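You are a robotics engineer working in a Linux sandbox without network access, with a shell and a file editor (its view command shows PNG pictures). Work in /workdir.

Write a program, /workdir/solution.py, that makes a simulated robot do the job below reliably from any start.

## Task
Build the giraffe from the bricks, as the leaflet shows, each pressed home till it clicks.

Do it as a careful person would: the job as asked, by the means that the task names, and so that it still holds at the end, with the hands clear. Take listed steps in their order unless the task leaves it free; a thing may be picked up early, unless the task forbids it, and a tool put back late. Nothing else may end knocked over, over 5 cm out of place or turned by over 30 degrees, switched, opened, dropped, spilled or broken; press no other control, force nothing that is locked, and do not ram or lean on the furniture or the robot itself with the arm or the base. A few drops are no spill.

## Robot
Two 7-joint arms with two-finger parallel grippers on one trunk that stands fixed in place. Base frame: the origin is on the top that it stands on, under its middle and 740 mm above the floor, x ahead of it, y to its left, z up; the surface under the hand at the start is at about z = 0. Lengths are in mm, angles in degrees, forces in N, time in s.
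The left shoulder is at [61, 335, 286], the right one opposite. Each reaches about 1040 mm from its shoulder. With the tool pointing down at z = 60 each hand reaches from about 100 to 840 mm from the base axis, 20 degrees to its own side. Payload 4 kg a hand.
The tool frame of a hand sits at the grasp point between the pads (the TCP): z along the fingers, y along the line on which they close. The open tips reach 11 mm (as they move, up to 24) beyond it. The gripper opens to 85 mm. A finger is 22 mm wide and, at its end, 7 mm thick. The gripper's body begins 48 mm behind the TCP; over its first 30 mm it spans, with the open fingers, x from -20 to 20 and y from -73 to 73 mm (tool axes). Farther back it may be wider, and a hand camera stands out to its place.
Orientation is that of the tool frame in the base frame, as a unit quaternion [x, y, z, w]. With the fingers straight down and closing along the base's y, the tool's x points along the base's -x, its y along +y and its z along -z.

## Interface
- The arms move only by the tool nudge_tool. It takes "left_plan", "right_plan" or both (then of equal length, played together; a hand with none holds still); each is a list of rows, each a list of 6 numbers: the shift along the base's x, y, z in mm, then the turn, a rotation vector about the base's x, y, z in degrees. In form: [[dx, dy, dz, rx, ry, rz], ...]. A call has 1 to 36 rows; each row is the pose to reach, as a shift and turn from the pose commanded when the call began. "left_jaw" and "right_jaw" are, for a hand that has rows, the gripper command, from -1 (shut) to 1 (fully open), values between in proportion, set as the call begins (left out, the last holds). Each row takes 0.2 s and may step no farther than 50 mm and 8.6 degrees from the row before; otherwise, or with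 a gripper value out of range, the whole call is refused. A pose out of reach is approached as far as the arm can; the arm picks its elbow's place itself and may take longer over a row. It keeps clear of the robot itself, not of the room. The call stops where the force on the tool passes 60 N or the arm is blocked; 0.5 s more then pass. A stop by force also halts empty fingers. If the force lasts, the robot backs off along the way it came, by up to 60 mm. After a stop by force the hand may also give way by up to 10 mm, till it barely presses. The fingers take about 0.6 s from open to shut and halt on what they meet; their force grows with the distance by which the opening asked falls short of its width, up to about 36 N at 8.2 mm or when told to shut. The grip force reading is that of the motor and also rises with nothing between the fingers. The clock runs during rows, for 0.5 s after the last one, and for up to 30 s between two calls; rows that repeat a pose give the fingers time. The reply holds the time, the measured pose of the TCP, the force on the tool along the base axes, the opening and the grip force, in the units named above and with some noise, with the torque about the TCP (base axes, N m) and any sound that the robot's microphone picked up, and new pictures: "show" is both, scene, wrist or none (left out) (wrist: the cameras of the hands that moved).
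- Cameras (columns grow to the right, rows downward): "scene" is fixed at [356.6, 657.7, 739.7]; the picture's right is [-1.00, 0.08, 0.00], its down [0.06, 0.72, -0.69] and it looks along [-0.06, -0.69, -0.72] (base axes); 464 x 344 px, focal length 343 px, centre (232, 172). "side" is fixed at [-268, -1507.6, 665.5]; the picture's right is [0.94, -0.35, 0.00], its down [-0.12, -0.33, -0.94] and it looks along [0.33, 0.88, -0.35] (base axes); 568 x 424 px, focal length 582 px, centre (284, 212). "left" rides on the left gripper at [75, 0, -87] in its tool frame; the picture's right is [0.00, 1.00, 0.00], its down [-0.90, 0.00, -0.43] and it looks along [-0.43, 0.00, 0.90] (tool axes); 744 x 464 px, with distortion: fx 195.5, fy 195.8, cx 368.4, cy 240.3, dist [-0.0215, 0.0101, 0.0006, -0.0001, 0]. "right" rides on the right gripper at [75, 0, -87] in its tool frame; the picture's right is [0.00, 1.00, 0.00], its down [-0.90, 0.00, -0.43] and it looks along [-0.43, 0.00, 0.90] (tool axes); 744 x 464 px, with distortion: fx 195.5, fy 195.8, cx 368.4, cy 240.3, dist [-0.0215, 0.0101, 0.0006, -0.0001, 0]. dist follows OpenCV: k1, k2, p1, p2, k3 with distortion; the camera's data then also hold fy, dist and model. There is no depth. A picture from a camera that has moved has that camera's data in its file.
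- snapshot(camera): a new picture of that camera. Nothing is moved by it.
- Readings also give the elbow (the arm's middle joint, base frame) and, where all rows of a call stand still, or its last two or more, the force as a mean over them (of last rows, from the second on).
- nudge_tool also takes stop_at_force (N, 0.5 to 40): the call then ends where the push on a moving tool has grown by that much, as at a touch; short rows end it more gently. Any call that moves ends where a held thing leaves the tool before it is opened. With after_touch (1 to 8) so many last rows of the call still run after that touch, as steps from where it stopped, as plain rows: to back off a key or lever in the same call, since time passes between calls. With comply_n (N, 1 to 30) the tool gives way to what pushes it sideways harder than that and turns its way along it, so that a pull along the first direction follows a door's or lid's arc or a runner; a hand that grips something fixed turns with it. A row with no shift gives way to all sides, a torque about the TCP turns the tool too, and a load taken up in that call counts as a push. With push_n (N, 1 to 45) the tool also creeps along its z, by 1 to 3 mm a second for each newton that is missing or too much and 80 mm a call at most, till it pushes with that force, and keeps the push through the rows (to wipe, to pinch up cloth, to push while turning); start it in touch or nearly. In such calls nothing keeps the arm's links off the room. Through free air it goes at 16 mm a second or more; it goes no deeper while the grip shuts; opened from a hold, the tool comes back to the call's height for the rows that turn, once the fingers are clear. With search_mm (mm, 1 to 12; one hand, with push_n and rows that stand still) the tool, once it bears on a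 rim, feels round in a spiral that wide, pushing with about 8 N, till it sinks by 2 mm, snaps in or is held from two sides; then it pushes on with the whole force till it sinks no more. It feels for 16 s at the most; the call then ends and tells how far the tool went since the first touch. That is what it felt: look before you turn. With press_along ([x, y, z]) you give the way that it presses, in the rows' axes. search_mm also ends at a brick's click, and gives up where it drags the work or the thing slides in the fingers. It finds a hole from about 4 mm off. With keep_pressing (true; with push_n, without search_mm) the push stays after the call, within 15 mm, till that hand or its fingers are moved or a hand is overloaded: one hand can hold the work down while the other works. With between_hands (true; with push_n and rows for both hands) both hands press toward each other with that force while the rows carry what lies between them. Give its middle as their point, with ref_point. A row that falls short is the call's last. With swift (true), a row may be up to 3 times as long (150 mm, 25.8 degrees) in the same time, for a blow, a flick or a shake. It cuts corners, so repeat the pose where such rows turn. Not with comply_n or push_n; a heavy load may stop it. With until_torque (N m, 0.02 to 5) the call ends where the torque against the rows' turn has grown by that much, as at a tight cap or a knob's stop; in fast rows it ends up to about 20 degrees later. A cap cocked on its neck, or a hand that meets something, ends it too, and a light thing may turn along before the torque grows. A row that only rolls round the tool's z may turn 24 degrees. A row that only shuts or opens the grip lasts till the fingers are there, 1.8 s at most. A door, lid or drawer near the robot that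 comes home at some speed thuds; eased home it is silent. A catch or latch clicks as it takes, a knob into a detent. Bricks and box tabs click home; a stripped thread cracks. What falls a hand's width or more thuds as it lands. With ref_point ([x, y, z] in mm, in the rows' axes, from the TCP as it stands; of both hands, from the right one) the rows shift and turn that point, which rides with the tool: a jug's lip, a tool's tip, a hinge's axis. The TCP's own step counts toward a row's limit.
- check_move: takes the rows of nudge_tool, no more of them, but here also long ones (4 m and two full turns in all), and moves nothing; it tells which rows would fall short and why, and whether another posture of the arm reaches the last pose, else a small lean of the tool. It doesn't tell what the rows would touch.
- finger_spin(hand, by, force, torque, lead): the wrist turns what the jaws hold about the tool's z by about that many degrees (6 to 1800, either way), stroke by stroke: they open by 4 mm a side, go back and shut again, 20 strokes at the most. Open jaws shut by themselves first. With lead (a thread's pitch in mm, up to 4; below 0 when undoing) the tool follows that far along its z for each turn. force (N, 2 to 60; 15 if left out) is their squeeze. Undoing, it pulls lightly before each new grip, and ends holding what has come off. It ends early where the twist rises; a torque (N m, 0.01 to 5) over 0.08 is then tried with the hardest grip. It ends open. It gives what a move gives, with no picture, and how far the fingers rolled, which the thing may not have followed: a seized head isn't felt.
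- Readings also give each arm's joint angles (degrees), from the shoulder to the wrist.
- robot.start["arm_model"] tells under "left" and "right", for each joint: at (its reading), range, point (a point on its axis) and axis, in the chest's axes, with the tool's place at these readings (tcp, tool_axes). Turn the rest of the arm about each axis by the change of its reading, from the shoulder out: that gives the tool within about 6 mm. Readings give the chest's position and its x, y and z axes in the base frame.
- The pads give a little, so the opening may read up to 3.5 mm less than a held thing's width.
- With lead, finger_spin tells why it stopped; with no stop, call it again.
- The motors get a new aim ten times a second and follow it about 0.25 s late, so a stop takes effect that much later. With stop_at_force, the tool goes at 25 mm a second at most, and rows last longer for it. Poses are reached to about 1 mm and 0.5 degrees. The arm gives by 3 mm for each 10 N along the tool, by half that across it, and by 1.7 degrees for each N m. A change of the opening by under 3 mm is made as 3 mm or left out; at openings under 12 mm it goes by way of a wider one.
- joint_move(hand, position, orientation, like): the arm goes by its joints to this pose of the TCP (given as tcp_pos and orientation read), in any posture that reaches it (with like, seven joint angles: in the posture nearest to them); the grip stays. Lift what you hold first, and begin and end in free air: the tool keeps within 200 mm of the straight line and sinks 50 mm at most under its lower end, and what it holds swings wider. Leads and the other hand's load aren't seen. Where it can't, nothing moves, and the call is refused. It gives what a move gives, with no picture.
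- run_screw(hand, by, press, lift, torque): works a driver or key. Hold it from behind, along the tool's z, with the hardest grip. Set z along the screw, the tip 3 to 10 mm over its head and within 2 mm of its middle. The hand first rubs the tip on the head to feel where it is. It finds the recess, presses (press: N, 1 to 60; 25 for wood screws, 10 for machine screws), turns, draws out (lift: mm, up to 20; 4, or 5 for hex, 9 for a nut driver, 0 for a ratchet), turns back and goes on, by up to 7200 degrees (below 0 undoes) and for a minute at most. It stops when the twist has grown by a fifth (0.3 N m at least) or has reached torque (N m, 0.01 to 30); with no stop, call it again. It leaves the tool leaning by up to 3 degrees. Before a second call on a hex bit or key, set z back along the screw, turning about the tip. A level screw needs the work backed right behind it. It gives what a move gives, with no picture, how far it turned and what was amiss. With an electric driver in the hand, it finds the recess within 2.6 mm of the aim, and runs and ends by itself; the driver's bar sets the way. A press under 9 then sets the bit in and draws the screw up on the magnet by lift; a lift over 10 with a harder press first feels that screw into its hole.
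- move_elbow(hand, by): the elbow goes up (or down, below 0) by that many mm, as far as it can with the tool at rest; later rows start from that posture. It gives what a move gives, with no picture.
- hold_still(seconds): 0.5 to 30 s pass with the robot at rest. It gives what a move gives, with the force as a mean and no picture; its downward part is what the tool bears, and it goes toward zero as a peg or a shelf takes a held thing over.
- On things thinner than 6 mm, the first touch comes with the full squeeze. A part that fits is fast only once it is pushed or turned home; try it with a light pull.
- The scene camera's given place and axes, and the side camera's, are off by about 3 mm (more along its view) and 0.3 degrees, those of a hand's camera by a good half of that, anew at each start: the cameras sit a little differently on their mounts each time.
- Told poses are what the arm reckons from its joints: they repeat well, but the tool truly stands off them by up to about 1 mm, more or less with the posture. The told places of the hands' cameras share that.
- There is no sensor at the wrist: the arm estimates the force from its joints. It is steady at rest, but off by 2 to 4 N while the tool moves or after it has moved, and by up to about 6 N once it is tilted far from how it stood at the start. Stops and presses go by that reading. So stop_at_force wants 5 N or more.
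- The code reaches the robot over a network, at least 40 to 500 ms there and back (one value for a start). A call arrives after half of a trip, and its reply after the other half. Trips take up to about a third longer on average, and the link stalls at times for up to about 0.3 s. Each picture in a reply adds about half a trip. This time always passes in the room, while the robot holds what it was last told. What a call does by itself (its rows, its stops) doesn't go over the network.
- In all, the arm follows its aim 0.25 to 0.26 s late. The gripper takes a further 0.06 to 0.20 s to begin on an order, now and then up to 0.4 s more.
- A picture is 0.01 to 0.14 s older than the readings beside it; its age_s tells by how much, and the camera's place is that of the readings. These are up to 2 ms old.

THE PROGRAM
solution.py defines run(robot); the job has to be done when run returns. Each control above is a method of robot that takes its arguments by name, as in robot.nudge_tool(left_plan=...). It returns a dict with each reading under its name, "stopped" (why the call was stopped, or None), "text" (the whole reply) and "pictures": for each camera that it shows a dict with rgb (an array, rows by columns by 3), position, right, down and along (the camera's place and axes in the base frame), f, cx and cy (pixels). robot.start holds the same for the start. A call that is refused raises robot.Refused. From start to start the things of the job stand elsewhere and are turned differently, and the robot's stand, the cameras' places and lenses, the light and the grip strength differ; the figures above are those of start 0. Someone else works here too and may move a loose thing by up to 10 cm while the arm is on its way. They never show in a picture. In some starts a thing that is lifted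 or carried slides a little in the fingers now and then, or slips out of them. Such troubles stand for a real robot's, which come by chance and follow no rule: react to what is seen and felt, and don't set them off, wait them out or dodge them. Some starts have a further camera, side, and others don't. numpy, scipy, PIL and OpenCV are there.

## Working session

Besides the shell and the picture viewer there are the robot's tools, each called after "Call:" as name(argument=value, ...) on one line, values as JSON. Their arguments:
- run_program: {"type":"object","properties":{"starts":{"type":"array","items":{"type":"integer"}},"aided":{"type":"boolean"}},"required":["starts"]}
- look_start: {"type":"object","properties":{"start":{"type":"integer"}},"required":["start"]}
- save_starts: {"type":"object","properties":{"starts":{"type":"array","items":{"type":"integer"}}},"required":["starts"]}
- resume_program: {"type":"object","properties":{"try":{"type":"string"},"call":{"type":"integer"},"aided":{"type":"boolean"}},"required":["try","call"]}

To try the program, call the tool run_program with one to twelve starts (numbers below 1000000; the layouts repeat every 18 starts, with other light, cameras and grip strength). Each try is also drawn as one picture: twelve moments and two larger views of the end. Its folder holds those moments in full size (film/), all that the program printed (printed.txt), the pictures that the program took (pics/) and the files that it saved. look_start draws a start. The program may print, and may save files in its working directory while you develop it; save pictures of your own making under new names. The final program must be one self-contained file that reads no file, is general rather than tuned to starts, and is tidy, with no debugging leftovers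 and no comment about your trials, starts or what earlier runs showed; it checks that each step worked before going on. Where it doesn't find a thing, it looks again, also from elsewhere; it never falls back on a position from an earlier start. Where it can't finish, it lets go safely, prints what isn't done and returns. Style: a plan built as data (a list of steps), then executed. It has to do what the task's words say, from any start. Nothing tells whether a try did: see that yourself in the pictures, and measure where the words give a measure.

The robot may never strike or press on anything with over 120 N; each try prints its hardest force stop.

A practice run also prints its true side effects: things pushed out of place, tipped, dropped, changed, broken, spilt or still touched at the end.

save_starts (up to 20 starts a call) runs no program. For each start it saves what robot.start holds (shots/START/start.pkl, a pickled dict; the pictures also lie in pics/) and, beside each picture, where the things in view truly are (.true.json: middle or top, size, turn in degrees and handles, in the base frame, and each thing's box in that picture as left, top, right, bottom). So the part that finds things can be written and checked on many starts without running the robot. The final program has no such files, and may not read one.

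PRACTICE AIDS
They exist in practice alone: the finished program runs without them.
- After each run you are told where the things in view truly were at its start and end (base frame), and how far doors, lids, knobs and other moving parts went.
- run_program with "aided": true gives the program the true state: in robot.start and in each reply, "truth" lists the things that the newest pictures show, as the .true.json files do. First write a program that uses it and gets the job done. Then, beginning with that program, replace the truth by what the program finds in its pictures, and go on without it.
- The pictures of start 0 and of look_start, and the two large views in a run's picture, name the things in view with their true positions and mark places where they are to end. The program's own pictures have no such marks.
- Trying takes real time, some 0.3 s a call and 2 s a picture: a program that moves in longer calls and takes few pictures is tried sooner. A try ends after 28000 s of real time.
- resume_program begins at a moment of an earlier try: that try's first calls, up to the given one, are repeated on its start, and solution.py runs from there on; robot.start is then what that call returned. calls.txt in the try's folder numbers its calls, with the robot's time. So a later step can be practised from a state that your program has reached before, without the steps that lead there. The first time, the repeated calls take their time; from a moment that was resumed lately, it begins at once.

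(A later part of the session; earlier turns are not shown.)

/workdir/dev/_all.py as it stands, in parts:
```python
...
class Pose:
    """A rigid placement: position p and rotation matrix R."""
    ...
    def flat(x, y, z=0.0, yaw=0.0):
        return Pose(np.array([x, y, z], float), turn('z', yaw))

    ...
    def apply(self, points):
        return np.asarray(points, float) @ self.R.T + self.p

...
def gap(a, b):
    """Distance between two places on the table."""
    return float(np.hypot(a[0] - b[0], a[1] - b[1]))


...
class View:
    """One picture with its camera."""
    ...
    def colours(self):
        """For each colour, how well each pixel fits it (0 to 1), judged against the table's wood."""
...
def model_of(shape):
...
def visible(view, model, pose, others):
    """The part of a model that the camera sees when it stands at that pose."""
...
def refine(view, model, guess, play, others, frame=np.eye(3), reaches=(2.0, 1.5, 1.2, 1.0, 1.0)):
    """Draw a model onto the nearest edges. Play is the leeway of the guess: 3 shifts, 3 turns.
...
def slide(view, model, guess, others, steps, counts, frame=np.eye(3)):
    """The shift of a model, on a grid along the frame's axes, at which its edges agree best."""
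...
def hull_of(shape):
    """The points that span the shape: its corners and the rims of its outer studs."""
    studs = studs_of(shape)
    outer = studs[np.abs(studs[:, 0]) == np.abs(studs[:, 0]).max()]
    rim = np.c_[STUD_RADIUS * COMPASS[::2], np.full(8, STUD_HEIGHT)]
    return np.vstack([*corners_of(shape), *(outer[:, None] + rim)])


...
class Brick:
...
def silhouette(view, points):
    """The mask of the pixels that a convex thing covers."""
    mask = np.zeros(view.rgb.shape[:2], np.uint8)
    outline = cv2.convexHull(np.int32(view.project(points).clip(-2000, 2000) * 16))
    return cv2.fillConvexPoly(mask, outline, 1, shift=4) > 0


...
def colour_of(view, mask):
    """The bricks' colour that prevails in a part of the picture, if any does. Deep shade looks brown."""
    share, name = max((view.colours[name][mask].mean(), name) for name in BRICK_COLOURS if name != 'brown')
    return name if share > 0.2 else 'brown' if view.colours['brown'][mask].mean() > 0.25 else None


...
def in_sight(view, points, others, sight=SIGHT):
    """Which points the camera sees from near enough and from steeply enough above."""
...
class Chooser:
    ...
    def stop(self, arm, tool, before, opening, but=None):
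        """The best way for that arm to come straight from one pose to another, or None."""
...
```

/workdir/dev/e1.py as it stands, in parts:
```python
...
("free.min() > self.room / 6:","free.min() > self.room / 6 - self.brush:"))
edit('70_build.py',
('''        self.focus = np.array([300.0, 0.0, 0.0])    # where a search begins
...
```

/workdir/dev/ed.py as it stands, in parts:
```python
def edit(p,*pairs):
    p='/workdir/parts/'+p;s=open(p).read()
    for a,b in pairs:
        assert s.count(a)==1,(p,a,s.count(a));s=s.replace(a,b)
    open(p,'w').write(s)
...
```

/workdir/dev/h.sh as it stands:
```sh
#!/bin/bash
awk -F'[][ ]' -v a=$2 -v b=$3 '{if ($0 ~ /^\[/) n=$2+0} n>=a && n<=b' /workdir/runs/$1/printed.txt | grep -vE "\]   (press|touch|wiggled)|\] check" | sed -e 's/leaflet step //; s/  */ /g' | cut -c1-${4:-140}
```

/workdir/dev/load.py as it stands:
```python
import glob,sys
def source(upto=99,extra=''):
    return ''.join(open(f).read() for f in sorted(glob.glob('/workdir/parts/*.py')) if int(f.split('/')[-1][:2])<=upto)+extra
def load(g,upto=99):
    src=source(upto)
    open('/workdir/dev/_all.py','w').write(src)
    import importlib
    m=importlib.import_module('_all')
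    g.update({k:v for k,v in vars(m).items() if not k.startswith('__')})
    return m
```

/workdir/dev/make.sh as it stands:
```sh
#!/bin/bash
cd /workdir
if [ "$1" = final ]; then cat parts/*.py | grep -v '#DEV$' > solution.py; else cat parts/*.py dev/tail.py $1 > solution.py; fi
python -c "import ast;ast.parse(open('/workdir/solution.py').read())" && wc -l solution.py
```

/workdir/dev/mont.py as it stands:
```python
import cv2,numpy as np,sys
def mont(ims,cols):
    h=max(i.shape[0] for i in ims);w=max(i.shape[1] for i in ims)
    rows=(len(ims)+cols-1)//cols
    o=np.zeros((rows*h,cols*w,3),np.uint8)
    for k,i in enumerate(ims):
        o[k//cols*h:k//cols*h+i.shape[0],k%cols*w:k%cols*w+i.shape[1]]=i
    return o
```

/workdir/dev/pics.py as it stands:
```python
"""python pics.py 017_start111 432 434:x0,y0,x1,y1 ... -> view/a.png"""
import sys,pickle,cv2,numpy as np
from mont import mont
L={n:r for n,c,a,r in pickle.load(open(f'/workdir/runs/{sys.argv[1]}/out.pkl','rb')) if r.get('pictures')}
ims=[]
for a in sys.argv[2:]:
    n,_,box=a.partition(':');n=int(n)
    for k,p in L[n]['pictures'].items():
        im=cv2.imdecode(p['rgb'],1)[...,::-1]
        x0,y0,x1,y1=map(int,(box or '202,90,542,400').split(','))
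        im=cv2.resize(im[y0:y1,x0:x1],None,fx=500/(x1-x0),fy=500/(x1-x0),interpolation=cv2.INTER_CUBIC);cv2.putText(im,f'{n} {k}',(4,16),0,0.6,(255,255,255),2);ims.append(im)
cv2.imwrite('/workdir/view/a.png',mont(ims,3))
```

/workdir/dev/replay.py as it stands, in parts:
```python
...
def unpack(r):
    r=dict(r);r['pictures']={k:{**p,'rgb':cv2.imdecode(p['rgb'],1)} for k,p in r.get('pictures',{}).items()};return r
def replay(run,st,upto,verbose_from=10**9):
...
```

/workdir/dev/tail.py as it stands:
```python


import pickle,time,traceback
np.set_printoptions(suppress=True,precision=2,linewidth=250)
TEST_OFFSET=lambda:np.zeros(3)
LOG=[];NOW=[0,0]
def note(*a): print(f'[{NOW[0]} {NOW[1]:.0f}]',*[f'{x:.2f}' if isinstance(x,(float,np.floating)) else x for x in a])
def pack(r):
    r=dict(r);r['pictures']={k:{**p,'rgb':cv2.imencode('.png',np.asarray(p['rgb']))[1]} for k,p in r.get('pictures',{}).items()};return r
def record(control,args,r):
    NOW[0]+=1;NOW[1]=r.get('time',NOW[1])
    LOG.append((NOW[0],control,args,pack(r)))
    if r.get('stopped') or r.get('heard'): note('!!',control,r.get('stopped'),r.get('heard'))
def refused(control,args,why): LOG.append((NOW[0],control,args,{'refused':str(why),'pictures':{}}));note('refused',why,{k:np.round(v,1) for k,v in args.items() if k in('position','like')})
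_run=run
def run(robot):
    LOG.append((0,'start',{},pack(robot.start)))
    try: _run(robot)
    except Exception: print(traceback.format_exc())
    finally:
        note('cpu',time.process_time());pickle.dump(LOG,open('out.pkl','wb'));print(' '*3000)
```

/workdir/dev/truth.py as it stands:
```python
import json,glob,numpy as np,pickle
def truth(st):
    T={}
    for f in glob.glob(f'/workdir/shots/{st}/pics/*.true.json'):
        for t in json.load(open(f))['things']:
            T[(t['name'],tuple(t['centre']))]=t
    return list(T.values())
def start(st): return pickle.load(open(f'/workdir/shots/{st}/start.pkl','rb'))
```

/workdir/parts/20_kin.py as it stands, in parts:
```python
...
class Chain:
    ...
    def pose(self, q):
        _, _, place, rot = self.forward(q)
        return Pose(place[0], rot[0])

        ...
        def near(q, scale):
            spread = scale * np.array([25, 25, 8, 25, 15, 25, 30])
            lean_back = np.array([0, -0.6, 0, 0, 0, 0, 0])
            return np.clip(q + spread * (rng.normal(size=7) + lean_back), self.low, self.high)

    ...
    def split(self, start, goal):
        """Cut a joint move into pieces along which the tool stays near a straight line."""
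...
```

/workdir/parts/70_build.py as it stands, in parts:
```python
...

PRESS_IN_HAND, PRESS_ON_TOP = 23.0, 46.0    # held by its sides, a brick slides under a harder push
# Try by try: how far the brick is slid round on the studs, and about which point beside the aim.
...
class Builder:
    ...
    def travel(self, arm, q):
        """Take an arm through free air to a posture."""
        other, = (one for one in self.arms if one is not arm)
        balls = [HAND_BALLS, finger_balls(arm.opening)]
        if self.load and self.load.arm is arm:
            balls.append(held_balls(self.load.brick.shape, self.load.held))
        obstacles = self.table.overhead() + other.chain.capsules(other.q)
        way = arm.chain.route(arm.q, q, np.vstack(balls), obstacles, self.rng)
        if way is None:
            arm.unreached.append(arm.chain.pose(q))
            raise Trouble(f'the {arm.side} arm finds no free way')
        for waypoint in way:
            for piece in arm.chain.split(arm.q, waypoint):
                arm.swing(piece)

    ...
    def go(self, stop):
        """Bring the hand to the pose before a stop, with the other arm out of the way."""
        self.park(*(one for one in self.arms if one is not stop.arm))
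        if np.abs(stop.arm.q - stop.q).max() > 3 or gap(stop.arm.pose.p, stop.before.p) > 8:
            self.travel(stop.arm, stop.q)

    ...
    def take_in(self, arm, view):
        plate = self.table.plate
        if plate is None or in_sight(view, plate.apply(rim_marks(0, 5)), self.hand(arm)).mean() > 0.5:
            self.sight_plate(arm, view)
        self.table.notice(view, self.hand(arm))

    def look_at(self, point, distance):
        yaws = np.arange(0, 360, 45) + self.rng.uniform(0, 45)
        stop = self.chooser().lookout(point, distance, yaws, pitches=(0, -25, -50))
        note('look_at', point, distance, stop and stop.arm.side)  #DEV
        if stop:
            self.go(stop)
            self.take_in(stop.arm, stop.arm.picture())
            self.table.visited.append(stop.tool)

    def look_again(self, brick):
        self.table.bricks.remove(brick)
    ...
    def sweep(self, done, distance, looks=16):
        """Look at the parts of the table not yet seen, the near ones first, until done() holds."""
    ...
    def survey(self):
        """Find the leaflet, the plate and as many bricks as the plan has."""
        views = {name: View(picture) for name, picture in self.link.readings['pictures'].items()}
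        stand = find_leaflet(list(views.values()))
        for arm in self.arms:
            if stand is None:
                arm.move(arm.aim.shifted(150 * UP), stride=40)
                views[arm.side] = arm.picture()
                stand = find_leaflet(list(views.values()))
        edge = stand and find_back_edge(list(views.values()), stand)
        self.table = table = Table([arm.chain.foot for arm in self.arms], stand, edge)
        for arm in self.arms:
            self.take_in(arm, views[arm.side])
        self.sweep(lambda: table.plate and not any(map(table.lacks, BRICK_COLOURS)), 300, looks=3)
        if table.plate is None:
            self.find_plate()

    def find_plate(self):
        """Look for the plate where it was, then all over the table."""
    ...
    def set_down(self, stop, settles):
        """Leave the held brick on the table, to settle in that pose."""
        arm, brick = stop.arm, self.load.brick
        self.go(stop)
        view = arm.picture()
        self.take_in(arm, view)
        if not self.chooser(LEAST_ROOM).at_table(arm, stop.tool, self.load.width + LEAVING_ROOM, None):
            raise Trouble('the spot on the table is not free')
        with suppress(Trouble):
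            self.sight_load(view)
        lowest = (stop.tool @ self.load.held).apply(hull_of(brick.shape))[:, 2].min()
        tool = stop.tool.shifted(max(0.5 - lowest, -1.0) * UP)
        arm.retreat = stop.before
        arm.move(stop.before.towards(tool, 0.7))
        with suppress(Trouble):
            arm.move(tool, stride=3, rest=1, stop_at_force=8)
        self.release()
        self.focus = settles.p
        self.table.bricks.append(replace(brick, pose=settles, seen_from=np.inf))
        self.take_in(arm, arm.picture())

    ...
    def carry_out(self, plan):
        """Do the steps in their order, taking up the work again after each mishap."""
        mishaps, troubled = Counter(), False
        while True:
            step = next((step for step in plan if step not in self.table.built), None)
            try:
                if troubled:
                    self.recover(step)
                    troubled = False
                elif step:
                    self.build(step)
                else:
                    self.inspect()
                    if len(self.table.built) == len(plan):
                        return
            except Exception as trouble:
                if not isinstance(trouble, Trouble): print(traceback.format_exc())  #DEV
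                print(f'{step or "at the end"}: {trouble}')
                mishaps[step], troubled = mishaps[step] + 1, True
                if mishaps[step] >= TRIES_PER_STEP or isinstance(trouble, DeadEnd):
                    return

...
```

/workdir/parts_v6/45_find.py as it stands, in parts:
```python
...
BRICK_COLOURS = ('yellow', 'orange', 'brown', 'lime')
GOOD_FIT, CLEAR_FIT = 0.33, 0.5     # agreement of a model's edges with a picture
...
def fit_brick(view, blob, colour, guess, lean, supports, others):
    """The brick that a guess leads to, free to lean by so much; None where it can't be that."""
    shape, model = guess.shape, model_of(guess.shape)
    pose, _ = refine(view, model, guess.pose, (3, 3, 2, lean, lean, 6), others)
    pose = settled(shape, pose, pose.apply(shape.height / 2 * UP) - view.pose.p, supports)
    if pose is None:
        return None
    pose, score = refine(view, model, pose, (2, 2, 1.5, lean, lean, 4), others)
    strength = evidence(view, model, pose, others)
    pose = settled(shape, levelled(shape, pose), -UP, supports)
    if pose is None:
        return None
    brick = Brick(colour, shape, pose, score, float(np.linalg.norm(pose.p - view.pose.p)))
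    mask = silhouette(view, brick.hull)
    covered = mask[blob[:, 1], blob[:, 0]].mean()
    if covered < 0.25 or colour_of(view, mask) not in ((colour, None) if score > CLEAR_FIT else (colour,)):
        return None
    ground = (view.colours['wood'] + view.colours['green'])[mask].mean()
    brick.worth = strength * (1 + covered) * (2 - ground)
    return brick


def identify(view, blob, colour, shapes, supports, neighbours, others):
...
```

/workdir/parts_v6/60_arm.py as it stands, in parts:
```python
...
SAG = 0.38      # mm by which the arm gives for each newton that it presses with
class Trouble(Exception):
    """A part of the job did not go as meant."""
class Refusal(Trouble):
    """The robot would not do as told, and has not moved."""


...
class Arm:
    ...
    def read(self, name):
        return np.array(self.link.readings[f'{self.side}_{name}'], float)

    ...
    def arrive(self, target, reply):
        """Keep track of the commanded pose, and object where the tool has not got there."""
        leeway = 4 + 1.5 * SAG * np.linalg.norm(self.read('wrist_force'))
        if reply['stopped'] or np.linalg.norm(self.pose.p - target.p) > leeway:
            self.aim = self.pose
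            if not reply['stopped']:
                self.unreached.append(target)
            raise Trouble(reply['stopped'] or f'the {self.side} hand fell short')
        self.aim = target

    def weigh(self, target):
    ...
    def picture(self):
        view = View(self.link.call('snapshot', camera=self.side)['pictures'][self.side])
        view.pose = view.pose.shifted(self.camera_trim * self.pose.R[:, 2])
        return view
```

```bash
cd /workdir; dev/h.sh 026_start191 25 62 170;echo ...; dev/h.sh 026_start191 150 185 170
```

```text
[25 93] plate [213.7 44.25 -3.27] [-0.13 0.21 72.38] 86.93 0.71 [0.71]
[25 93] load [-1.11 -0.37 30.92] 0.65 free [ 0.38 -0.08 -0.34] [-0.17 -0.49 -0.04] 0.65 1.00
[25 93] home [ 0.22 -2.67 40.73] [-0.05 0.34 0.48] tips [7.47 7.47] 0.02 dz -0.87 0.00
[25 93] seat 48 0.62
[28 97] plate [213.44 44.03 0.08] [-0.16 0.15 72.32] 85.37 0.77 [0.77]
[28 97] load [-0.58 -0.86 30.69] 0.61 free [ 0.38 -0.04 -0.26] [-0.22 -0.56 -0.11] 0.61 1.00
[28 97] home [ 0.31 0.68 12.01] [ 0.08 0.24 -0.04] tips [7.24 7.24] 0.05 dz -0.64 0.08
[32 110] !! nudge_tool None click
[36 115] plate [212.79 43.75 0. ] [-0.15 0.22 72.39] 97.49 0.71 [0.71]
[36 115] placed [-0.03 -0.21 -0.06] 0.69 brown
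[36 115] transfer 2, brown 2x2 brick left [ 286.3 -285.14 0.05] tool z [ 0.06 -0.16 -0.98] to [ 100. -140. 0.] [ 0.17 -0. -0.98]
[42 132] see brown 2x2 brick [ 326.28 -351.99 -0.02] 25.58 [-0. -0. 1.] 0.68 182.31
[42 132] see brown sloped brick [ 296.36 -319.68 23.46] -77.74 [-0. 0. -1.] 0.27 156.97
[42 132] see orange 2x2 brick [ 278.14 -372.06 -0.05] -4.91 [-0. -0. 1.] 0.81 186.07
[42 132] see orange 2x2 brick [ 286.3 -285.1 -0.11] 21.27 [-0. -0. 1.] 0.66 186.69
[42 132] see brown sloped brick [ 294.47 -319.87 25.94] -167.67 [-0.06 0.32 -0.94] 0.48 154.59
[44 137] last look True 0.68 0.66
[47 144] !! nudge_tool stopped in row 3 (left hand): the held thing left the tool; the commanded pose is now the measured one None
2, brown 2x2 brick: stopped in row 3 (left hand): the held thing left the tool; the commanded pose is now the measured one
[48 146] look_at [212.79 43.75 39.2 ] 210 left
[50 150] plate [211.62 45.94 -0.85] [-0.18 0.09 72.84] 101.59 0.57 [0.57]
[50 150] see orange 2x2 brick [ 280.57 -260.87 -0.05] 3.10 [-0. 0. 1.] 0.81 inf
[52 154] plate [211.18 45.97 -0.63] [-0.2 0.01 72.85] 95.25 0.54 [0.54]
[52 154] transfer 2, brown 2x2 brick right [ 326.28 -351.99 -0.02] tool z [-0.28 0.58 -0.77] to [ 100. -140. 0.] [-0.64 0. -0.77]
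[58 169] see brown 2x2 brick [ 326.68 -353.78 0.05] 25.14 [-0. -0. 1.] 0.61 199.55
[58 169] see orange 2x2 brick [ 278.92 -261.38 -0.05] 2.93 [-0. -0. 1.] 0.56 239.72
[60 173] last look True 0.62 0.61
...
[150 364] plate [211.77 44.48 0.04] [-0.22 0.37 72.59] 82.28 0.67 [0.67]
[150 364] load [-0.7 -0.82 30.67] 0.64 free [ 0.13 -0.12 -0.14] [-0.23 -0.17 -0.15] 0.64 1.00
[150 364] home [-0.33 0.6 60.93] [-0.1 -0.13 0.27] tips [7.22 7.22] 0.05 dz -0.46 0.00
[150 364] seat 96 0.58
[153 369] plate [211.69 44.69 0.22] [-0.29 0.23 72.65] 67.91 0.73 [0.73]
[153 369] load [-0.19 -0.73 30.15] 0.65 free [ 0.06 -0.05 0.02] [-0.13 -0.28 -0.15] 0.65 1.00
[153 369] home [ 0.69 -0.22 12.43] [ 0.02 -0.11 0.22] tips [6.7 6.7] 0.04 dz 0.06 0.22
[157 382] !! nudge_tool None click
[161 387] plate [210.53 44.81 0.18] [-0.02 0.4 72.65] 91.20 0.67 [0.67]
[161 387] placed [-0.07 -0.13 0.2 ] 0.68 yellow
[161 387] transfer 3, lime sloped brick left [258.49 -12.07 26.3 ] tool z [ 0.28 0.18 -0.94] to [ 55.08 140. 0. ] [ 0.7 -0. -0.71]
[167 406] plate [209.08 49.03 -0.21] [-0.15 0.13 73. ] 90.93 0.75 [0.75]
[167 406] see lime sloped brick [262.96 -6.58 19.11] -9.73 [-0.85 -0.05 -0.53] 0.63 190.82
[167 406] transfer 3, lime sloped brick left [262.96 -6.58 19.11] tool z [ 0.34 -0.04 -0.94] to [296.52 256.52 0. ] [-0.61 -0.61 -0.5 ]
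[170 414] plate [208.81 49.13 -0.05] [-0.15 0.19 73. ] 80.26 0.79 [0.79]
[170 414] transfer 3, lime sloped brick left [ 216.7 -171.1 0.07] tool z [ 0. 0. -1.] to None [-0. -0. -1.]
[173 423] see lime sloped brick [ 214.83 -169.31 -0.12] -133.38 [0. 0. 1.] 0.67 187.10
[173 423] see orange 2x2 brick [ 279.79 -259.35 -0.11] 3.44 [ 0. -0. 1.] 0.71 209.14
[175 427] last look True 0.67 0.67
[180 444] plate [210.68 47.76 0.11] [-0.24 0.02 73.16] 59.82 0.59 [0.59]
[180 444] load [ 1.46 0.48 30.63] 0.52 free [ 0.02 0.01 -0.24] [-0.19 0.8 0.33] 0.54 1.02
[180 444] home [ 1.9 1.19 60.33] [-0.02 0.16 -0.4 ] tips [7.18 7.18] -0.09 dz -0.31 0.00
[180 444] seat 88 0.55
[183 449] plate [210.67 47.81 0.31] [-0.1 0.24 73.15] 60.43 0.62 [0.62]
[183 449] load [ 1.25 0.67 30.47] 0.55 free [ 0.24 0.09 -0.37] [-0.08 0.25 0.1 ] 0.57 1.00
[183 449] home [-0.55 0.33 11.98] [0.14 0.18 0.18] tips [7.02 7.02] -0.08 dz -0.15 0.31
```

```bash
cd /workdir/dev; export OMP_NUM_THREADS=1; python - <<'E'
import pickle,numpy as np
np.set_printoptions(suppress=True,precision=2,linewidth=200)
L=pickle.load(open('/workdir/runs/026_start180/out.pkl','rb'))
for n,c,a,r in L:
    if 57<=n<=62: print(n,c,np.array(a.get('right_plan',[[0]]))[-1],a.get('right_jaw'),r['right_tcp_pos'],r['right_wrist_force'],r.get('right_mean force'),r.get('heard'),r['time'],r['stopped']);
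    if n in(59,60): print(r['text'][:600])
E
grep -n "see lime" ../runs/026_start191/printed.txt; python pics.py 026_start191 167 170
```

```text
57 nudge_tool [ 0.   0.  -4.8  0.   0.   0. ] None [257.5, 12.8, 40.3] [-0.1, -3.2, 14.7] [-0.53, -2.68, 14.78] None 139.4 None
58 nudge_tool [-0.   -0.12 -2.56  0.    0.    0.  ] None [257.5, 13.1, 40.2] [-3.0, -3.5, 21.6] [-3.04, -3.5, 21.8] None 141.2 None
59 nudge_tool [-0.25 -0.2  -1.48  0.    0.    0.  ] None [258.0, 13.5, 39.4] [1.8, -0.1, 8.5] [-3.14, -4.03, 23.39] None 142.7 None
time: 142.7
left_tcp_pos: [433.3, 302.3, 1023.4]
left_orientation: [-0.209, 0.608, -0.3, 0.704]
left_wrist_force: [-0.7, 0.4, -2.2]
left_mean force: [-0.48, 0.26, -2.33]
left_torque: [0.18, -0.43, 0.02]
left_grip_width: 85.2
left_gripper_force: 0.1
left_joint angles: [5.1, -11.9, 0.4, 41.7, 0.8, 50.3, 137.5]
left_elbow: [-26.2, 343.1, 697.8]
right_tcp_pos: [258.0, 13.5, 39.4]
right_orientation: [0.023, 1.0, 0.0, 0.005]
right_wrist_force: [1.8, -0.1, 8.5]
right_mean force: [-3.14, -4.03, 23.39]
right_torque: [0.08, 0.4, 0.06]
right_grip_width: 31.6
right_gripper_force: 29.8
right_joint angles: 
60 nudge_tool [0.   0.   0.57 0.   0.   0.  ] None [258.2, 13.5, 36.1] [0.5, -0.9, 16.4] None click 143.8 None
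time: 143.8
left_tcp_pos: [433.4, 302.4, 1023.4]
left_orientation: [-0.209, 0.608, -0.3, 0.704]
left_wrist_force: [-0.2, 0.3, -2.1]
left_torque: [0.19, -0.45, 0.0]
left_grip_width: 85.2
left_gripper_force: 0.2
left_joint angles: [5.1, -11.9, 0.4, 41.7, 0.8, 50.3, 137.5]
left_elbow: [-26.2, 343.1, 697.8]
right_tcp_pos: [258.2, 13.5, 36.1]
right_orientation: [0.023, 1.0, 0.001, 0.002]
right_wrist_force: [0.5, -0.9, 16.4]
right_torque: [0.03, 0.13, 0.02]
right_grip_width: 31.6
right_gripper_force: 29.5
right_joint angles: [60.1, 36.4, 0.3, 116.0, -0.2, 27.4, 117.7]
right_elbow: [189.0, -116.1, 62
61 nudge_tool [0. 0. 0. 0. 0. 0.] -0.016470588235294237 [258.2, 13.5, 36.1] [-0.6, 0.7, 3.1] [-0.61, 0.65, 3.16] None 146.0 None
62 nudge_tool [ 0.01 -1.08 58.68  0.01  0.57 -0.28] None [257.0, 9.7, 89.4] [0.4, -1.3, 2.2] None None 147.4 None
6:[0 0] see lime sloped brick [ 214.53 -172.22   -0.12] -133.50 [-0. -0.  1.] 0.64 inf
7:[0 0] see lime 2x2 brick [308.25 251.73  -0.11] 79.61 [ 0. -0.  1.] 0.50 373.33
23:[4 18] see lime sloped brick [ 216.1  -171.47   -0.04] -134.04 [-0.  0.  1.] 0.60 334.96
37:[18 78] see lime 2x2 brick [310.81 248.04  -0.01] 79.92 [0. 0. 1.] 0.60 220.86
78:[77 211] see lime sloped brick [ 216.7  -171.1     0.07] -133.33 [ 0. -0.  1.] 0.85 inf
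96:[101 261] see lime 2x2 brick [311.89 248.29   0.02] 79.66 [ 0. -0.  1.] 0.70 190.36
133:[143 345] see lime sloped brick [258.49 -12.07  26.3 ] -64.09 [0.9  0.29 0.33] 0.69 inf
152:[167 406] see lime sloped brick [262.96  -6.58  19.11] -9.73 [-0.85 -0.05 -0.53] 0.63 190.82
156:[173 423] see lime sloped brick [ 214.83 -169.31   -0.12] -133.38 [0. 0. 1.] 0.67 187.10
```

View /workdir/view/a.png

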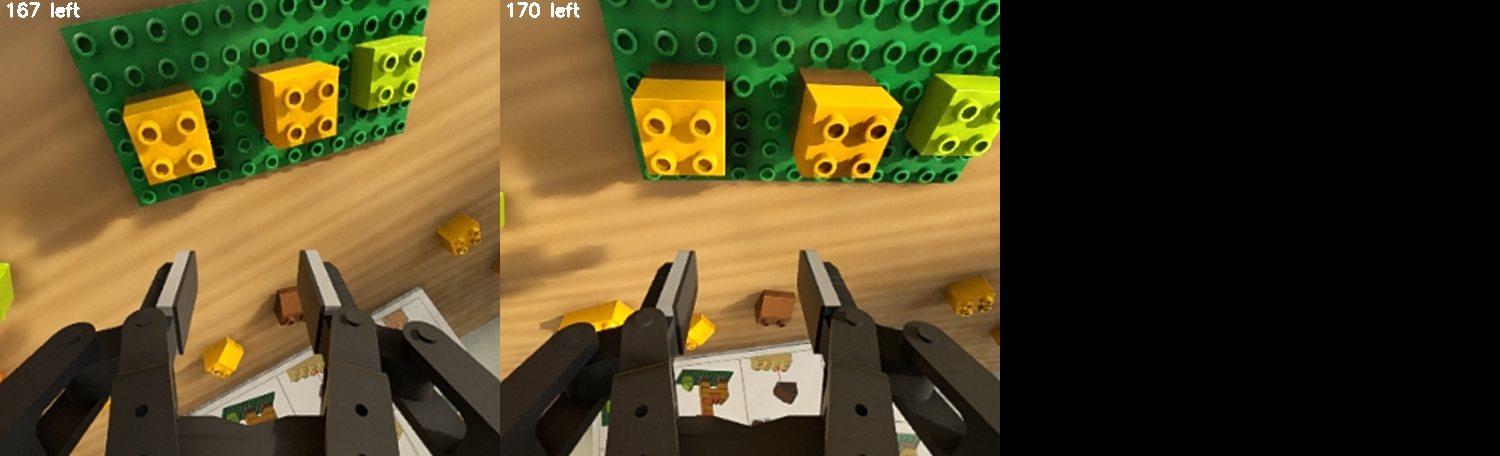

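```bash
cd /workdir; dev/h.sh 026_start186 0 30 150 | grep -vE "\] see"; echo; dev/h.sh 026_start185 146 175 150| grep -vE "\] see"; cd dev;  export OMP_NUM_THREADS=1; cat > t191.py <<'E'
from replay import *
orig=M.fit_brick
def fb(view,blob,colour,guess,lean,supports,others):
    b=orig(view,blob,colour,guess,lean,supports,others)
    if b and b.score>0.45 and colour=='lime' and M.gap(b.pose.p,(260,-10))<40:
        mask=M.silhouette(view,b.hull)
        print(b.pose.p,round(b.score,2),'n',len(M.visible(view,M.model_of(b.shape),b.pose,others).points),'blob',len(blob),'mask',mask.sum(),'col',M.colour_of(view,mask),{k:round(float(v[mask].mean()),2) for k,v in view.colours.items()},'worth',round(b.worth,1))
    return b
M.fit_brick=fb
replay(26,191,168)
E
timeout 500 python t191.py
```

```text
[0 0] edge 236 79.19
[0 0] plate hidden 38.27 0 None
[0 0] plate hidden 31.46 0 None
[0 0] look_at [ 100. -140. 12.] 300 right
[4 18] plate [135.52 -87.57 -1.55] [ 0.01 0.3 72.19] 108.70 0.41 [0.41 0.41 0.41 0.41 0.29 0.22 0.31 0.23]
[4 18] look_at [ 420. -500. 12.] 300 right
[6 26] look_at [100. 220. 12.] 300 left
[11 38] plate [137.69 -92. -0.82] [ 0.2 0.74 72.01] 101.00 0.42 [0.42 0.39 0.38 0.39]
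[11 38] look_at [100. 500. 12.] 280 left
[13 48] look_at [540. 20. 12.] 280 None
[13 48] look_at [ 620. -180. 12.] 280 right
[18 60] look_at [ 60. -460. 12.] 280 right
[21 68] look_at [540. 140. 12.] 280 None
[21 68] look_at [620. 340. 12.] 280 left
[26 81] look_at [540. -60. 12.] 280 None
[26 81] look_at [540. 220. 12.] 280 None
[26 81] look_at [ -20. -340. 12.] 280 left

[147 290] plate [ 211.27 -175.1 -0.32] [-0.04 -0.49 95.94] 97.25 0.65 [0.65]
[147 290] placed [-0.19 -0.08 1.26] 0.70 lime
[147 290] transfer 4, yellow 2x6 brick left [428.43 25.74 -0.02] tool z [-0. 0. -1.] to None [-0. 0. -1.]
[148 293] refused it found no way there; nothing moved {'position': array([ 433.7, -302.4, 1023.3]), 'like': array([ 4., -12., 0., 42., 0., 50., -140.
[156 312] last look True 0.73 0.72
[161 321] plate [ 209.09 -176.49 -0.56] [-0.02 -0.09 95.77] 58.78 0.72 [0.72]
[161 321] load [ 0.14 1.5 30.82] 0.73 free [ 0.03 0.08 -0.03] [-0.02 -0.05 0.01] 0.73 1.00
[161 321] home [ 0.23 -1.04 41.4 ] [-0.24 0.09 0.23] tips [7.37 7.37] 0.01 dz -0.29 0.00
[161 321] seat 24 1.00
[164 324] plate [ 209.1 -176.5 -0.19] [-0.33 0.05 95.77] 63.29 0.68 [0.68]
[164 324] load [ 0.23 1.53 30.65] 0.74 free [ 0.03 0.08 -0.02] [-0.04 -0.05 0.01] 0.74 1.00
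[164 324] home [-0.66 -0.8 12.7 ] [-0.24 0.09 0.23] tips [7.2 7.2] 0.01 dz -0.12 -0.19
[170 339] !! nudge_tool None click
[174 344] plate [ 208.2 -176.31 0.02] [-0.17 -0.03 96.15] 74.95 0.56 [0.56]
[174 344] placed [-0.11 -0.07 0.43] 0.70 yellow
leaflet step 2, brown 2x2 brick: stopped in row 3 (left hand): the held thing left the tool; the commanded pose is now the measured one
[245.9  16.7  30.7] 0.77 n 113 blob 1115 mask 3086 col None {'yellow': 0.0, 'orange': 0.0, 'brown': 0.03, 'lime': 0.12, 'green': 0.5, 'paper': 0.06, 'wood': 0.19} worth 7.8
[249.   18.2  32.5] 0.63 n 126 blob 1115 mask 3333 col None {'yellow': 0.0, 'orange': 0.0, 'brown': 0.03, 'lime': 0.11, 'green': 0.47, 'paper': 0.08, 'wood': 0.21} worth 5.9
[260.7  -2.6  25.9] 0.85 n 141 blob 1115 mask 3553 col None {'yellow': 0.0, 'orange': 0.0, 'brown': 0.04, 'lime': 0.15, 'green': 0.67, 'paper': 0.0, 'wood': 0.05} worth 7.6
[258.5 -12.1  26.3] 0.69 n 157 blob 1115 mask 4180 col None {'yellow': 0.0, 'orange': 0.0, 'brown': 0.03, 'lime': 0.14, 'green': 0.64, 'paper': 0.0, 'wood': 0.12} worth 11.1
[263.   -6.6  19.1] 0.63 n 124 blob 1625 mask 988 col None {'yellow': 0.0, 'orange': 0.0, 'brown': 0.0, 'lime': 0.0, 'green': 0.01, 'paper': 0.0, 'wood': 0.92} worth 3.5
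```

```bash
cd /workdir/dev; export OMP_NUM_THREADS=1; cat > ground.py <<'E'
from replay import *
from truth import truth
import sys
M.note=lambda *a:0
def kind(t):
    n=t['name'];c='lime' if 'light green' in n else n.split()[0]
    return c,(M.SLOPE if 'sloped' in n else M.FOUR if 'four' in n else M.SIX if 'six' in n else M.SQUARE)
rows=[]
for f in sorted(glob.glob('/workdir/runs/02[1-6]_start*/out.pkl'))[int(sys.argv[1])::2]:
    st=int(f.split('start')[1].split('/')[0]);L=pickle.load(open(f,'rb'))
    B=[M.Brick(*kind(t),M.Pose.flat(*t['centre'][:2],0,t['yaw'])) for t in truth(st%18) if 'brick' in t['name']]
    for n,c,a,r in L:
        if c!='snapshot' or 'refused' in r: continue
        v=None
        p=list(r['pictures'].values())[0]
        for b in B:
            if np.linalg.norm(b.pose.p-p['position'])>230: continue
            v=v or M.View(list(unpack(r)['pictures'].values())[0])
            if not M.in_sight(v,b.hull,M.NO_SOLIDS).all(): continue
            pose,_=M.slide(v,M.model_of(b.shape),b.pose,M.NO_SOLIDS,(1,1,0),(4,4,0))
            pose,s=M.refine(v,M.model_of(b.shape),pose,(3,3,1.5,.5,.5,3),M.NO_SOLIDS)
            if s>0.5:
                m=M.silhouette(v,pose.apply(M.hull_of(b.shape)));g=(v.colours['wood']+v.colours['green'])[m].mean()
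                rows.append((round(float(g),2),f.split('/')[3],n,b.colour,round(s,2),M.colour_of(v,m)))
rows.sort(key=lambda r:-r[0]);print(len(rows));[print(r) for r in rows[:14]]
E
(timeout 550 python ground.py 0 > /tmp/a.txt 2>&1 &); sleep 2; timeout 550 python ground.py 1; sleep 15; cat /tmp/a.txt; grep -B6 -A3 "finds no free" ../runs/026_start186/printed.txt | cut -c1-150;  grep -B6 -A3 "fell short" ../runs/026_start185/printed.txt | cut -c1-150
```

```text
1142
(0.5, '025_start71', 240, 'yellow', 0.79, 'yellow')
(0.47, '023_start49', 279, 'yellow', 0.69, None)
(0.47, '023_start71', 399, 'yellow', 0.75, None)
(0.47, '023_start71', 435, 'yellow', 0.6, 'yellow')
(0.46, '023_start71', 170, 'yellow', 0.73, 'yellow')
(0.46, '025_start71', 369, 'yellow', 0.59, 'yellow')
(0.45, '023_start71', 433, 'yellow', 0.54, 'yellow')
(0.45, '025_start71', 367, 'yellow', 0.54, 'yellow')
(0.43, '026_start187', 72, 'yellow', 0.68, 'yellow')
(0.42, '023_start71', 401, 'yellow', 0.8, 'yellow')
(0.42, '026_start187', 60, 'yellow', 0.69, 'yellow')
(0.41, '025_start71', 339, 'yellow', 0.8, 'yellow')
(0.41, '026_start196', 351, 'yellow', 0.83, 'yellow')
(0.4, '026_start185', 246, 'yellow', 0.73, 'yellow')
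1240
(0.46, '021_start44', 93, 'yellow', 0.87, 'yellow')
(0.44, '021_start39', 57, 'yellow', 0.76, None)
(0.44, '021_start39', 67, 'yellow', 0.75, None)
(0.44, '025_start111', 406, 'yellow', 0.64, 'yellow')
(0.43, '025_start111', 62, 'yellow', 0.8, 'yellow')
(0.42, '025_start111', 105, 'yellow', 0.78, 'yellow')
(0.42, '026_start180', 352, 'yellow', 0.72, 'yellow')
(0.4, '026_start180', 173, 'yellow', 0.7, 'yellow')
(0.4, '026_start183', 50, 'yellow', 0.78, 'yellow')
(0.39, '026_start183', 91, 'yellow', 0.79, 'yellow')
(0.37, '021_start41', 135, 'yellow', 0.9, 'yellow')
(0.37, '026_start180', 152, 'yellow', 0.66, 'yellow')
(0.36, '023_start57', 338, 'yellow', 0.68, None)
(0.36, '026_start180', 218, 'yellow', 0.76, 'yellow')
[21 68] look_at [540. 140.  12.] 280 None
[21 68] look_at [620. 340.  12.] 280 left
[26 81] look_at [540. -60.  12.] 280 None
[26 81] look_at [540. 220.  12.] 280 None
[26 81] look_at [ -20. -340.   12.] 280 left
[31 97] look_at [540. 620.  12.] 280 left
leaflet step 2, brown 2x2 brick: the left arm finds no free way
[31 97] look_at [137.69 -92.    20.  ] 210 left
[34 104] plate [137.8  -88.8   -0.12] [-0.26 -0.45 72.29] 96.79 0.48 [0.48]
[34 104] see lime sloped brick [212.2   63.29  -0.04] 81.53 [0. 0. 1.] 0.66 288.35
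[174 344] placed [-0.11 -0.07  0.43] 0.70 yellow
[177 351]   press -3.00 0.02 [-0.02  0.44  3.65] -1
[178 354]   press -8.11 -0.08 [-0.47  2.09 11.11] -1
[179 356]   press -13.22 -0.28 [-1.26  4.92 18.74] -1
[180 358]   press -18.33 -0.28 [-1.86  7.01 26.35] -1
[181 360]   press -23.44 -0.38 [-2.29  8.03 33.47] -1
leaflet step 4, yellow 2x6 brick: the left hand fell short
[184 365] look_at [ 208.2  -176.31   77.6 ] 210 left
[186 367] plate [ 209.2  -169.88    0.3 ] [-0.25 -0.07 96.14] 98.50 0.51 [0.51 0.48 0.31 0.16 0.33 0.12]
[186 367] see yellow 2x2 brick [ 125.11 -256.69   -0.13] 30.51 [ 0. -0.  1.] 0.64 305.76
```

```bash
cd /workdir/dev; export OMP_NUM_THREADS=1; python - <<'E'
import pickle,numpy as np
np.set_printoptions(suppress=True,precision=2,linewidth=200)
L=pickle.load(open('/workdir/runs/026_start185/out.pkl','rb'))
for n,c,a,r in L:
    if 175<=n<=185 and c=='nudge_tool': print(n,c,np.array(a.get('left_plan',[[0]]))[-1],a.get('left_jaw'),r['left_tcp_pos'],r['left_wrist_force'],r.get('left_mean force'),r.get('heard'),r['time'],r['stopped'],r['left_joint angles'],[l for l in r['text'].split('\n') if not l.startswith(('left_','right_','time','chest'))]);
E
```

```text
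175 nudge_tool [ 0.  0.  0.  0. -0. -0.] -1.0 [213.2, -208.1, 117.5] [0.3, 1.7, 0.0] [0.18, 1.55, -0.26] None 346.5 None [73.6, 43.6, -0.8, 77.7, 0.8, 58.5, 9.4] ["left joints allow a turn about the tool's z of: [200.0, -220.0]"]
176 nudge_tool [  1.34 -31.87 -18.02   0.    -0.     0.  ] None [214.5, -240.3, 99.5] [0.0, 1.1, 0.5] None None 348.0 None [74.4, 48.8, -0.8, 70.7, 0.9, 60.5, 8.6] ["left joints allow a turn about the tool's z of: [200.0, -210.0]"]
177 nudge_tool [  0.   0. -10.   0.  -0.  -0.] None [214.6, -240.6, 92.6] [-0.1, 1.5, 4.2] [-0.02, 1.54, 4.15] None 351.3 None [74.3, 49.3, -0.9, 71.0, 0.9, 59.5, 8.6] ["left joints allow a turn about the tool's z of: [200.0, -220.0]"]
178 nudge_tool [-0.    0.04 -5.11  0.   -0.   -0.  ] None [214.7, -240.7, 92.5] [-0.5, 3.1, 11.5] [-0.47, 3.19, 11.61] None 353.6 None [74.3, 49.2, -1.0, 71.2, 0.9, 59.2, 8.6] ["left joints allow a turn about the tool's z of: [200.0, -220.0]"]
179 nudge_tool [-0.05  0.21 -5.11  0.   -0.   -0.  ] None [214.9, -241.6, 92.3] [-1.2, 6.0, 19.4] [-1.26, 6.02, 19.24] None 355.9 None [74.2, 49.2, -1.0, 71.2, 0.9, 59.2, 8.7] ["left joints allow a turn about the tool's z of: [200.0, -220.0]"]
180 nudge_tool [-0.13  0.49 -5.11  0.   -0.   -0.  ] None [215.0, -241.8, 92.3] [-2.0, 7.9, 26.8] [-1.86, 8.11, 26.85] None 358.2 None [74.2, 49.2, -1.1, 71.3, 0.9, 59.0, 8.7] ["left joints allow a turn about the tool's z of: [200.0, -220.0]"]
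181 nudge_tool [-0.19  0.7  -5.11  0.   -0.   -0.  ] None [215.0, -242.0, 92.2] [-2.2, 9.1, 33.8] [-2.29, 9.13, 33.97] None 360.5 None [74.1, 49.1, -1.1, 71.4, 0.9, 58.7, 8.7] ["left joints allow a turn about the tool's z of: [200.0, -220.0]"]
182 nudge_tool [-0.23  0.8  -4.76  0.   -0.   -0.  ] None [215.0, -242.2, 92.3] [-2.7, 10.2, 41.1] [-2.73, 10.35, 41.1] None 362.6 None [74.1, 49.1, -1.2, 71.6, 0.9, 58.5, 8.7] ["left joints allow a turn about the tool's z of: [200.0, -220.0]"]
183 nudge_tool [0. 0. 1. 0. 0. 0.] None [215.1, -242.3, 92.3] [-2.3, 7.9, 39.0] None None 363.7 None [74.1, 49.0, -1.2, 71.7, 0.9, 58.3, 8.7] ["left joints allow a turn about the tool's z of: [200.0, -220.0]"]
184 nudge_tool [ 0.06  2.25 24.29  0.89  0.13 -0.23] None [214.4, -236.4, 92.6] [-0.3, -1.6, 2.6] None None 364.8 None [73.9, 49.2, -1.4, 71.3, 1.1, 59.9, 9.1] ["left joints allow a turn about the tool's z of: [200.0, -220.0]"]
```

```bash
cd /workdir/dev; export OMP_NUM_THREADS=1; grep -l "fell short" ../runs/0[12]*/printed.txt | while read f; do echo $f $(awk '/^\[/{l=$1} /fell short/{printf "%s ", l}' $f); done; python - <<'E'
import pickle,numpy as np,glob,collections,re
C=collections.Counter();ex={}
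for f in sorted(glob.glob('/workdir/runs/02*_start*/out.pkl')):
  for n,c,a,r in pickle.load(open(f,'rb')):
    if 'text' in r and c!='start':
        for l in r['text'].split('\n'):
            if not l.startswith(('left_','right_','time','chest','left joints','right joints')):
                k=c+': '+re.sub(r'-?[\d.]+','#',l)[:230];C[k]+=1;ex[k]=(f.split('/')[3],n)
for k,v in C.most_common(30): print(v,k,ex[k])
E
```

```text
../runs/014_start22/printed.txt [408
../runs/014_start23/printed.txt [142
../runs/017_start111/printed.txt [25
../runs/019_start39/printed.txt [194 [206 [218 [230 [242 [256 [275 [295
../runs/022_start49/printed.txt [428
../runs/023_start56/printed.txt [307 [307
../runs/024_start56/printed.txt [270
../runs/026_start180/printed.txt [60
../runs/026_start185/printed.txt [181
3569 snapshot: taken ('026_start196', 420)
590 nudge_tool: heard: click ('026_start196', 414)
240 nudge_tool: head pan, tilt: [#, #] ('025_start22', 376)
60 joint_move: head pan, tilt: [#, #] ('025_start22', 381)
12 joint_move: stopped (right hand): the held thing left the tool; the commanded pose is now the measured one ('026_start196', 317)
9 joint_move: heard: thud ('026_start192', 370)
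8 joint_move: stopped (left hand): the held thing left the tool; the commanded pose is now the measured one ('026_start192', 370)
4 nudge_tool: stopped in row # (right hand): the held thing left the tool; the commanded pose is now the measured one ('024_start71', 97)
4 nudge_tool: heard: pop ('024_start70', 425)
3 nudge_tool: left hand out of reach, approached as far as the arm can: row # (row #: the arm would meet the robot's body; short by # mm and # degrees) ('024_start56', 269)
1 nudge_tool: right hand out of reach, approached as far as the arm can: row # (row #: the arm would meet the robot's body; short by # mm and # degrees) ('022_start49', 429)
1 hold_still: heard: thud ('024_start56', 397)
1 nudge_tool: stopped in row # (left hand): the held thing left the tool; the commanded pose is now the measured one ('026_start191', 47)
```

```bash
cd /workdir/dev; export OMP_NUM_THREADS=1; python - <<'E'
import pickle,numpy as np
np.set_printoptions(suppress=True,precision=1,linewidth=200)
for run,lo,hi,s in(('024_start56',266,273,'left'),('023_start56',305,312,'left'),('022_start49',427,433,'right'),('017_start111',24,30,'left')):
  print(run)
  for n,c,a,r in pickle.load(open(f'/workdir/runs/{run}/out.pkl','rb')):
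    if lo<=n<=hi and c!='snapshot' and 'text' in r: print(n,c,np.array(a.get(s+'_plan',[a.get('position',[0])]))[-1],a.get(s+'_jaw'),r[s+'_tcp_pos'],r[s+'_wrist_force'],[k for k in r if not k.startswith(('left_','right_'))] if 'reach' in r['text'] else '',[l for l in r['text'].split('\n') if 'reach' in l]);
E
```

```text
024_start56
266 joint_move [ 120.  -226.5   84.9] None [119.8, -226.5, 84.8] [0.2, 0.9, 2.0]  []
267 nudge_tool [ 0. -0.  0.  0.  0.  0.] 0.0776470588235294 [119.9, -226.5, 85.0] [0.2, 0.8, 1.9]  []
269 nudge_tool [ -2.2  -3.1 -22.1  -0.    0.   -0.8] None [118.2, -229.2, 67.8] [1.2, 0.7, 2.0] ['stopped', 'text', 'time', 'left hand out of reach, approached as far as the arm can', "left joints allow a turn about the tool's z of", 'chest position', 'chest axes', 'truth', 'pictures'] ["left hand out of reach, approached as far as the arm can: row 2 (row 2: the arm would meet the robot's body; short by 6.0 mm and 0.0 degrees)"]
271 nudge_tool [  0.   0. -33.   0.  -0.   0.] None [117.6, -228.3, 34.7] [2.5, 1.9, 2.1]  []
272 nudge_tool [ 0.  0.  0.  0. -0.  0.] -1.0 [117.7, -228.4, 35.0] [2.6, 1.8, 2.4]  []
273 nudge_tool [ 0.  0. 55.  0.  0.  0.] None [118.0, -229.2, 90.5] [-0.2, 0.1, 1.2]  []
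023_start56
306 nudge_tool [ -0.3  -2.7 -22.   -0.    0.   -0.2] None [118.3, -229.1, 62.7] [-0.7, -1.1, 2.0]  []
308 nudge_tool [  0.   0. -33.   0.  -0.   0.] None [118.3, -229.2, 62.9] [-0.8, -1.0, 1.9] ['stopped', 'text', 'time', 'left hand out of reach, approached as far as the arm can', "left joints allow a turn about the tool's z of", 'chest position', 'chest axes', 'truth', 'pictures'] ["left hand out of reach, approached as far as the arm can: row 1 (row 1: the arm would meet the robot's body; short by 7.0 mm and 0.0 degrees)"]
309 nudge_tool [-0.  -0.3 21.9  0.1 -0.  -0.2] None [118.3, -229.1, 62.8] [-0.8, -1.1, 2.0] ['stopped', 'text', 'time', 'left hand out of reach, approached as far as the arm can', "left joints allow a turn about the tool's z of", 'chest position', 'chest axes', 'truth', 'pictures'] ["left hand out of reach, approached as far as the arm can: row 1 (row 1: the arm would meet the robot's body; short by 11.0 mm and 0.0 degrees)"]
310 joint_move [194.7 -17.3 219.8] None [194.4, -17.0, 219.7] [-1.0, -0.5, 0.0]  []
312 joint_move [276.9  -0.1 246.4] None [276.8, 0.1, 245.9] [-3.6, -1.1, 2.1]  []
022_start49
427 nudge_tool [ 0.  0.  0. -0.  0. -0.] 0.0776470588235294 [118.4, 234.8, 84.6] [1.2, 0.2, 1.3]  []
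429 nudge_tool [  1.6   0.7 -22.    0.    0.    1.7] None [119.8, 235.3, 73.1] [-0.3, 0.0, 0.8] ['stopped', 'text', 'time', 'right hand out of reach, approached as far as the arm can', "right joints allow a turn about the tool's z of", 'chest position', 'chest axes', 'truth', 'pictures'] ["right hand out of reach, approached as far as the arm can: row 2 (row 2: the arm would meet the robot's body; short by 11.0 mm and 1.0 degrees)"]
430 nudge_tool [ 0.7  0.1 11.7  0.2  0.1  0.8] None [120.7, 234.7, 84.8] [-2.0, 1.4, 0.7]  []
431 joint_move [227.7  -2.2 296.6] None [227.5, -2.7, 296.2] [0.2, 0.2, 1.5]  []
433 joint_move [250.7 -73.9 323.2] None [250.8, -74.4, 322.9] [-0.9, 0.6, 1.3]  []
017_start111
24 joint_move [118.9  76.1 129.4] None [434.4, 328.7, 1023.4] [3.3, 0.0, -1.8]  []
25 joint_move [142.   63.5 117.9] None [434.3, 328.7, 1023.4] [3.2, 0.0, -1.8]  []
26 nudge_tool [0] None [434.3, 328.7, 1023.4] [3.3, 0.1, -1.8] ['stopped', 'text', 'time', 'right hand out of reach, approached as far as the arm can', "right joints allow a turn about the tool's z of", 'chest position', 'chest axes', 'truth', 'pictures'] ['right hand out of reach, approached as far as the arm can: row 2 (row 2: the arm would meet the other arm; short by 13.0 mm and 5.0 degrees)']
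27 nudge_tool [0] None [434.3, 328.7, 1023.4] [3.2, 0.1, -1.8]  []
28 joint_move [ 177.2 -104.7  103.2] None [434.2, 328.6, 1023.4] [3.3, 0.0, -1.8]  []
29 joint_move [104.9 -95.1  85.9] None [434.2, 328.7, 1023.5] [3.3, 0.0, -1.8]  []
```

```bash
cd /workdir/dev; cp -r ../parts ../parts_v7; cat > e2.py <<'E'
from ed import *
edit('60_arm.py',
('''        leeway = 4 + 1.5 * SAG * np.linalg.norm(self.read('wrist_force'))
        if reply['stopped'] or np.linalg.norm(self.pose.p - target.p) > leeway:
            self.aim = self.pose
            if not reply['stopped']:
                self.unreached.append(target)
            raise Trouble(reply['stopped'] or f'the {self.side} hand fell short')
        self.aim = target
''','''        out_of_reach = 'out of reach' in reply['text']
        self.aim = self.pose if reply['stopped'] or out_of_reach else target
        if reply['stopped']:
            raise Trouble(reply['stopped'])
        if out_of_reach and not self.pose.near(target, 4, 3):
            self.unreached.append(target)
            raise Trouble(f'the {self.side} hand fell short')
'''),
('''    """The robot would not do as told, and has not moved."""''','''    """A move that can't be made, and has not been begun."""'''))
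edit('45_find.py',
('''    if covered < 0.25 or colour_of(view, mask) not in ((colour, None) if score > CLEAR_FIT else (colour,)):
        return None
    ground = (view.colours['wood'] + view.colours['green'])[mask].mean()
''','''    ground = (view.colours['wood'] + view.colours['green'])[mask].mean()
    allowed = (colour, None) if score > CLEAR_FIT and ground < 0.62 else (colour,)
    if covered < 0.25 or colour_of(view, mask) not in allowed:
        return None
'''))
edit('70_build.py',
("raise Trouble(f'the {arm.side} arm finds no free way')","raise Refusal(f'the {arm.side} arm finds no free way')"),
('''        if stop:
            self.go(stop)
            self.take_in(stop.arm, stop.arm.picture())
            self.table.visited.append(stop.tool)
''','''        if stop:
            with suppress(Refusal):
                self.go(stop)
                self.take_in(stop.arm, stop.arm.picture())
                self.table.visited.append(stop.tool)
'''),
('''        self.sweep(lambda: table.plate and not any(map(table.lacks, BRICK_COLOURS)), 300, looks=3)
        if table.plate is None:
            self.find_plate()
''','''        with suppress(Trouble):
            self.sweep(lambda: table.plate and not any(map(table.lacks, BRICK_COLOURS)), 300, looks=3)
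'''),
('''                if troubled:
''','''                if troubled or self.table.plate is None:
'''))
E
python e2.py; cd ..; dev/make.sh; grep -n "SAG" parts/*.py
```

```text
2306 solution.py
parts/60_arm.py:7:SAG = 0.38      # mm by which the arm gives for each newton that it presses with
parts/70_build.py:404:                        or arm.aim.p[2] < home - 1.3 * SAG * limit - 2):
parts/70_build.py:406:                deeper = np.clip(SAG * (limit - force[2]), 1, limit / 9)
```

```bash
cd /workdir/dev; python - <<'E'
from ed import *
edit('60_arm.py',("SAG = 0.38      # mm by which the arm gives for each newton that it presses with\n",""))
edit('70_build.py',("PRESS_IN_HAND, PRESS_ON_TOP =","SAG = 0.38                                  # mm by which the arm gives for each newton that it presses with\nPRESS_IN_HAND, PRESS_ON_TOP ="))
E
cat x_drop.py; ls x_*
```

```text
_approach=Builder.approach;DROPPED=set();DR=np.random.default_rng(int(time.time()))
def _drop_approach(self,step,stop):
    if step not in DROPPED and DR.uniform()<0.6:
        DROPPED.add(step);arm=stop.arm
        self.park(*(o for o in self.arms if o is not arm))
        q=arm.q+DR.uniform(0.2,0.95)*(stop.q-arm.q)
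        p=arm.chain.pose(q);p=Pose(np.r_[p.p[:2],max(p.p[2],self.table.height+110)],p.R@turn('y',DR.uniform(-40,25))@turn('x',DR.uniform(-15,15)))
        qq,ok=arm.chain.solve(p.p,p.R,[q])
        if ok[0]:
            self.travel(arm,qq[0])
            d=unit(np.r_[DR.normal(size=2),0.2])
            try: arm.move(arm.aim.shifted(25*d),opening=60,stride=8)
            except Trouble: pass
            note('DROP',step,arm.pose.p)
            raise Trouble('injected drop')
    _approach(self,step,stop)
Builder.approach=_drop_approach
x_data.py
x_drop.py
x_guard.py
x_line.py
x_off.py
x_ref.py
x_soft.py
```

```bash
cd /workdir; sed -i 's/self.table.height+110/self.table.height*0.6+85/' dev/x_drop.py; dev/make.sh dev/x_drop.py
```

```text
2325 solution.py
```

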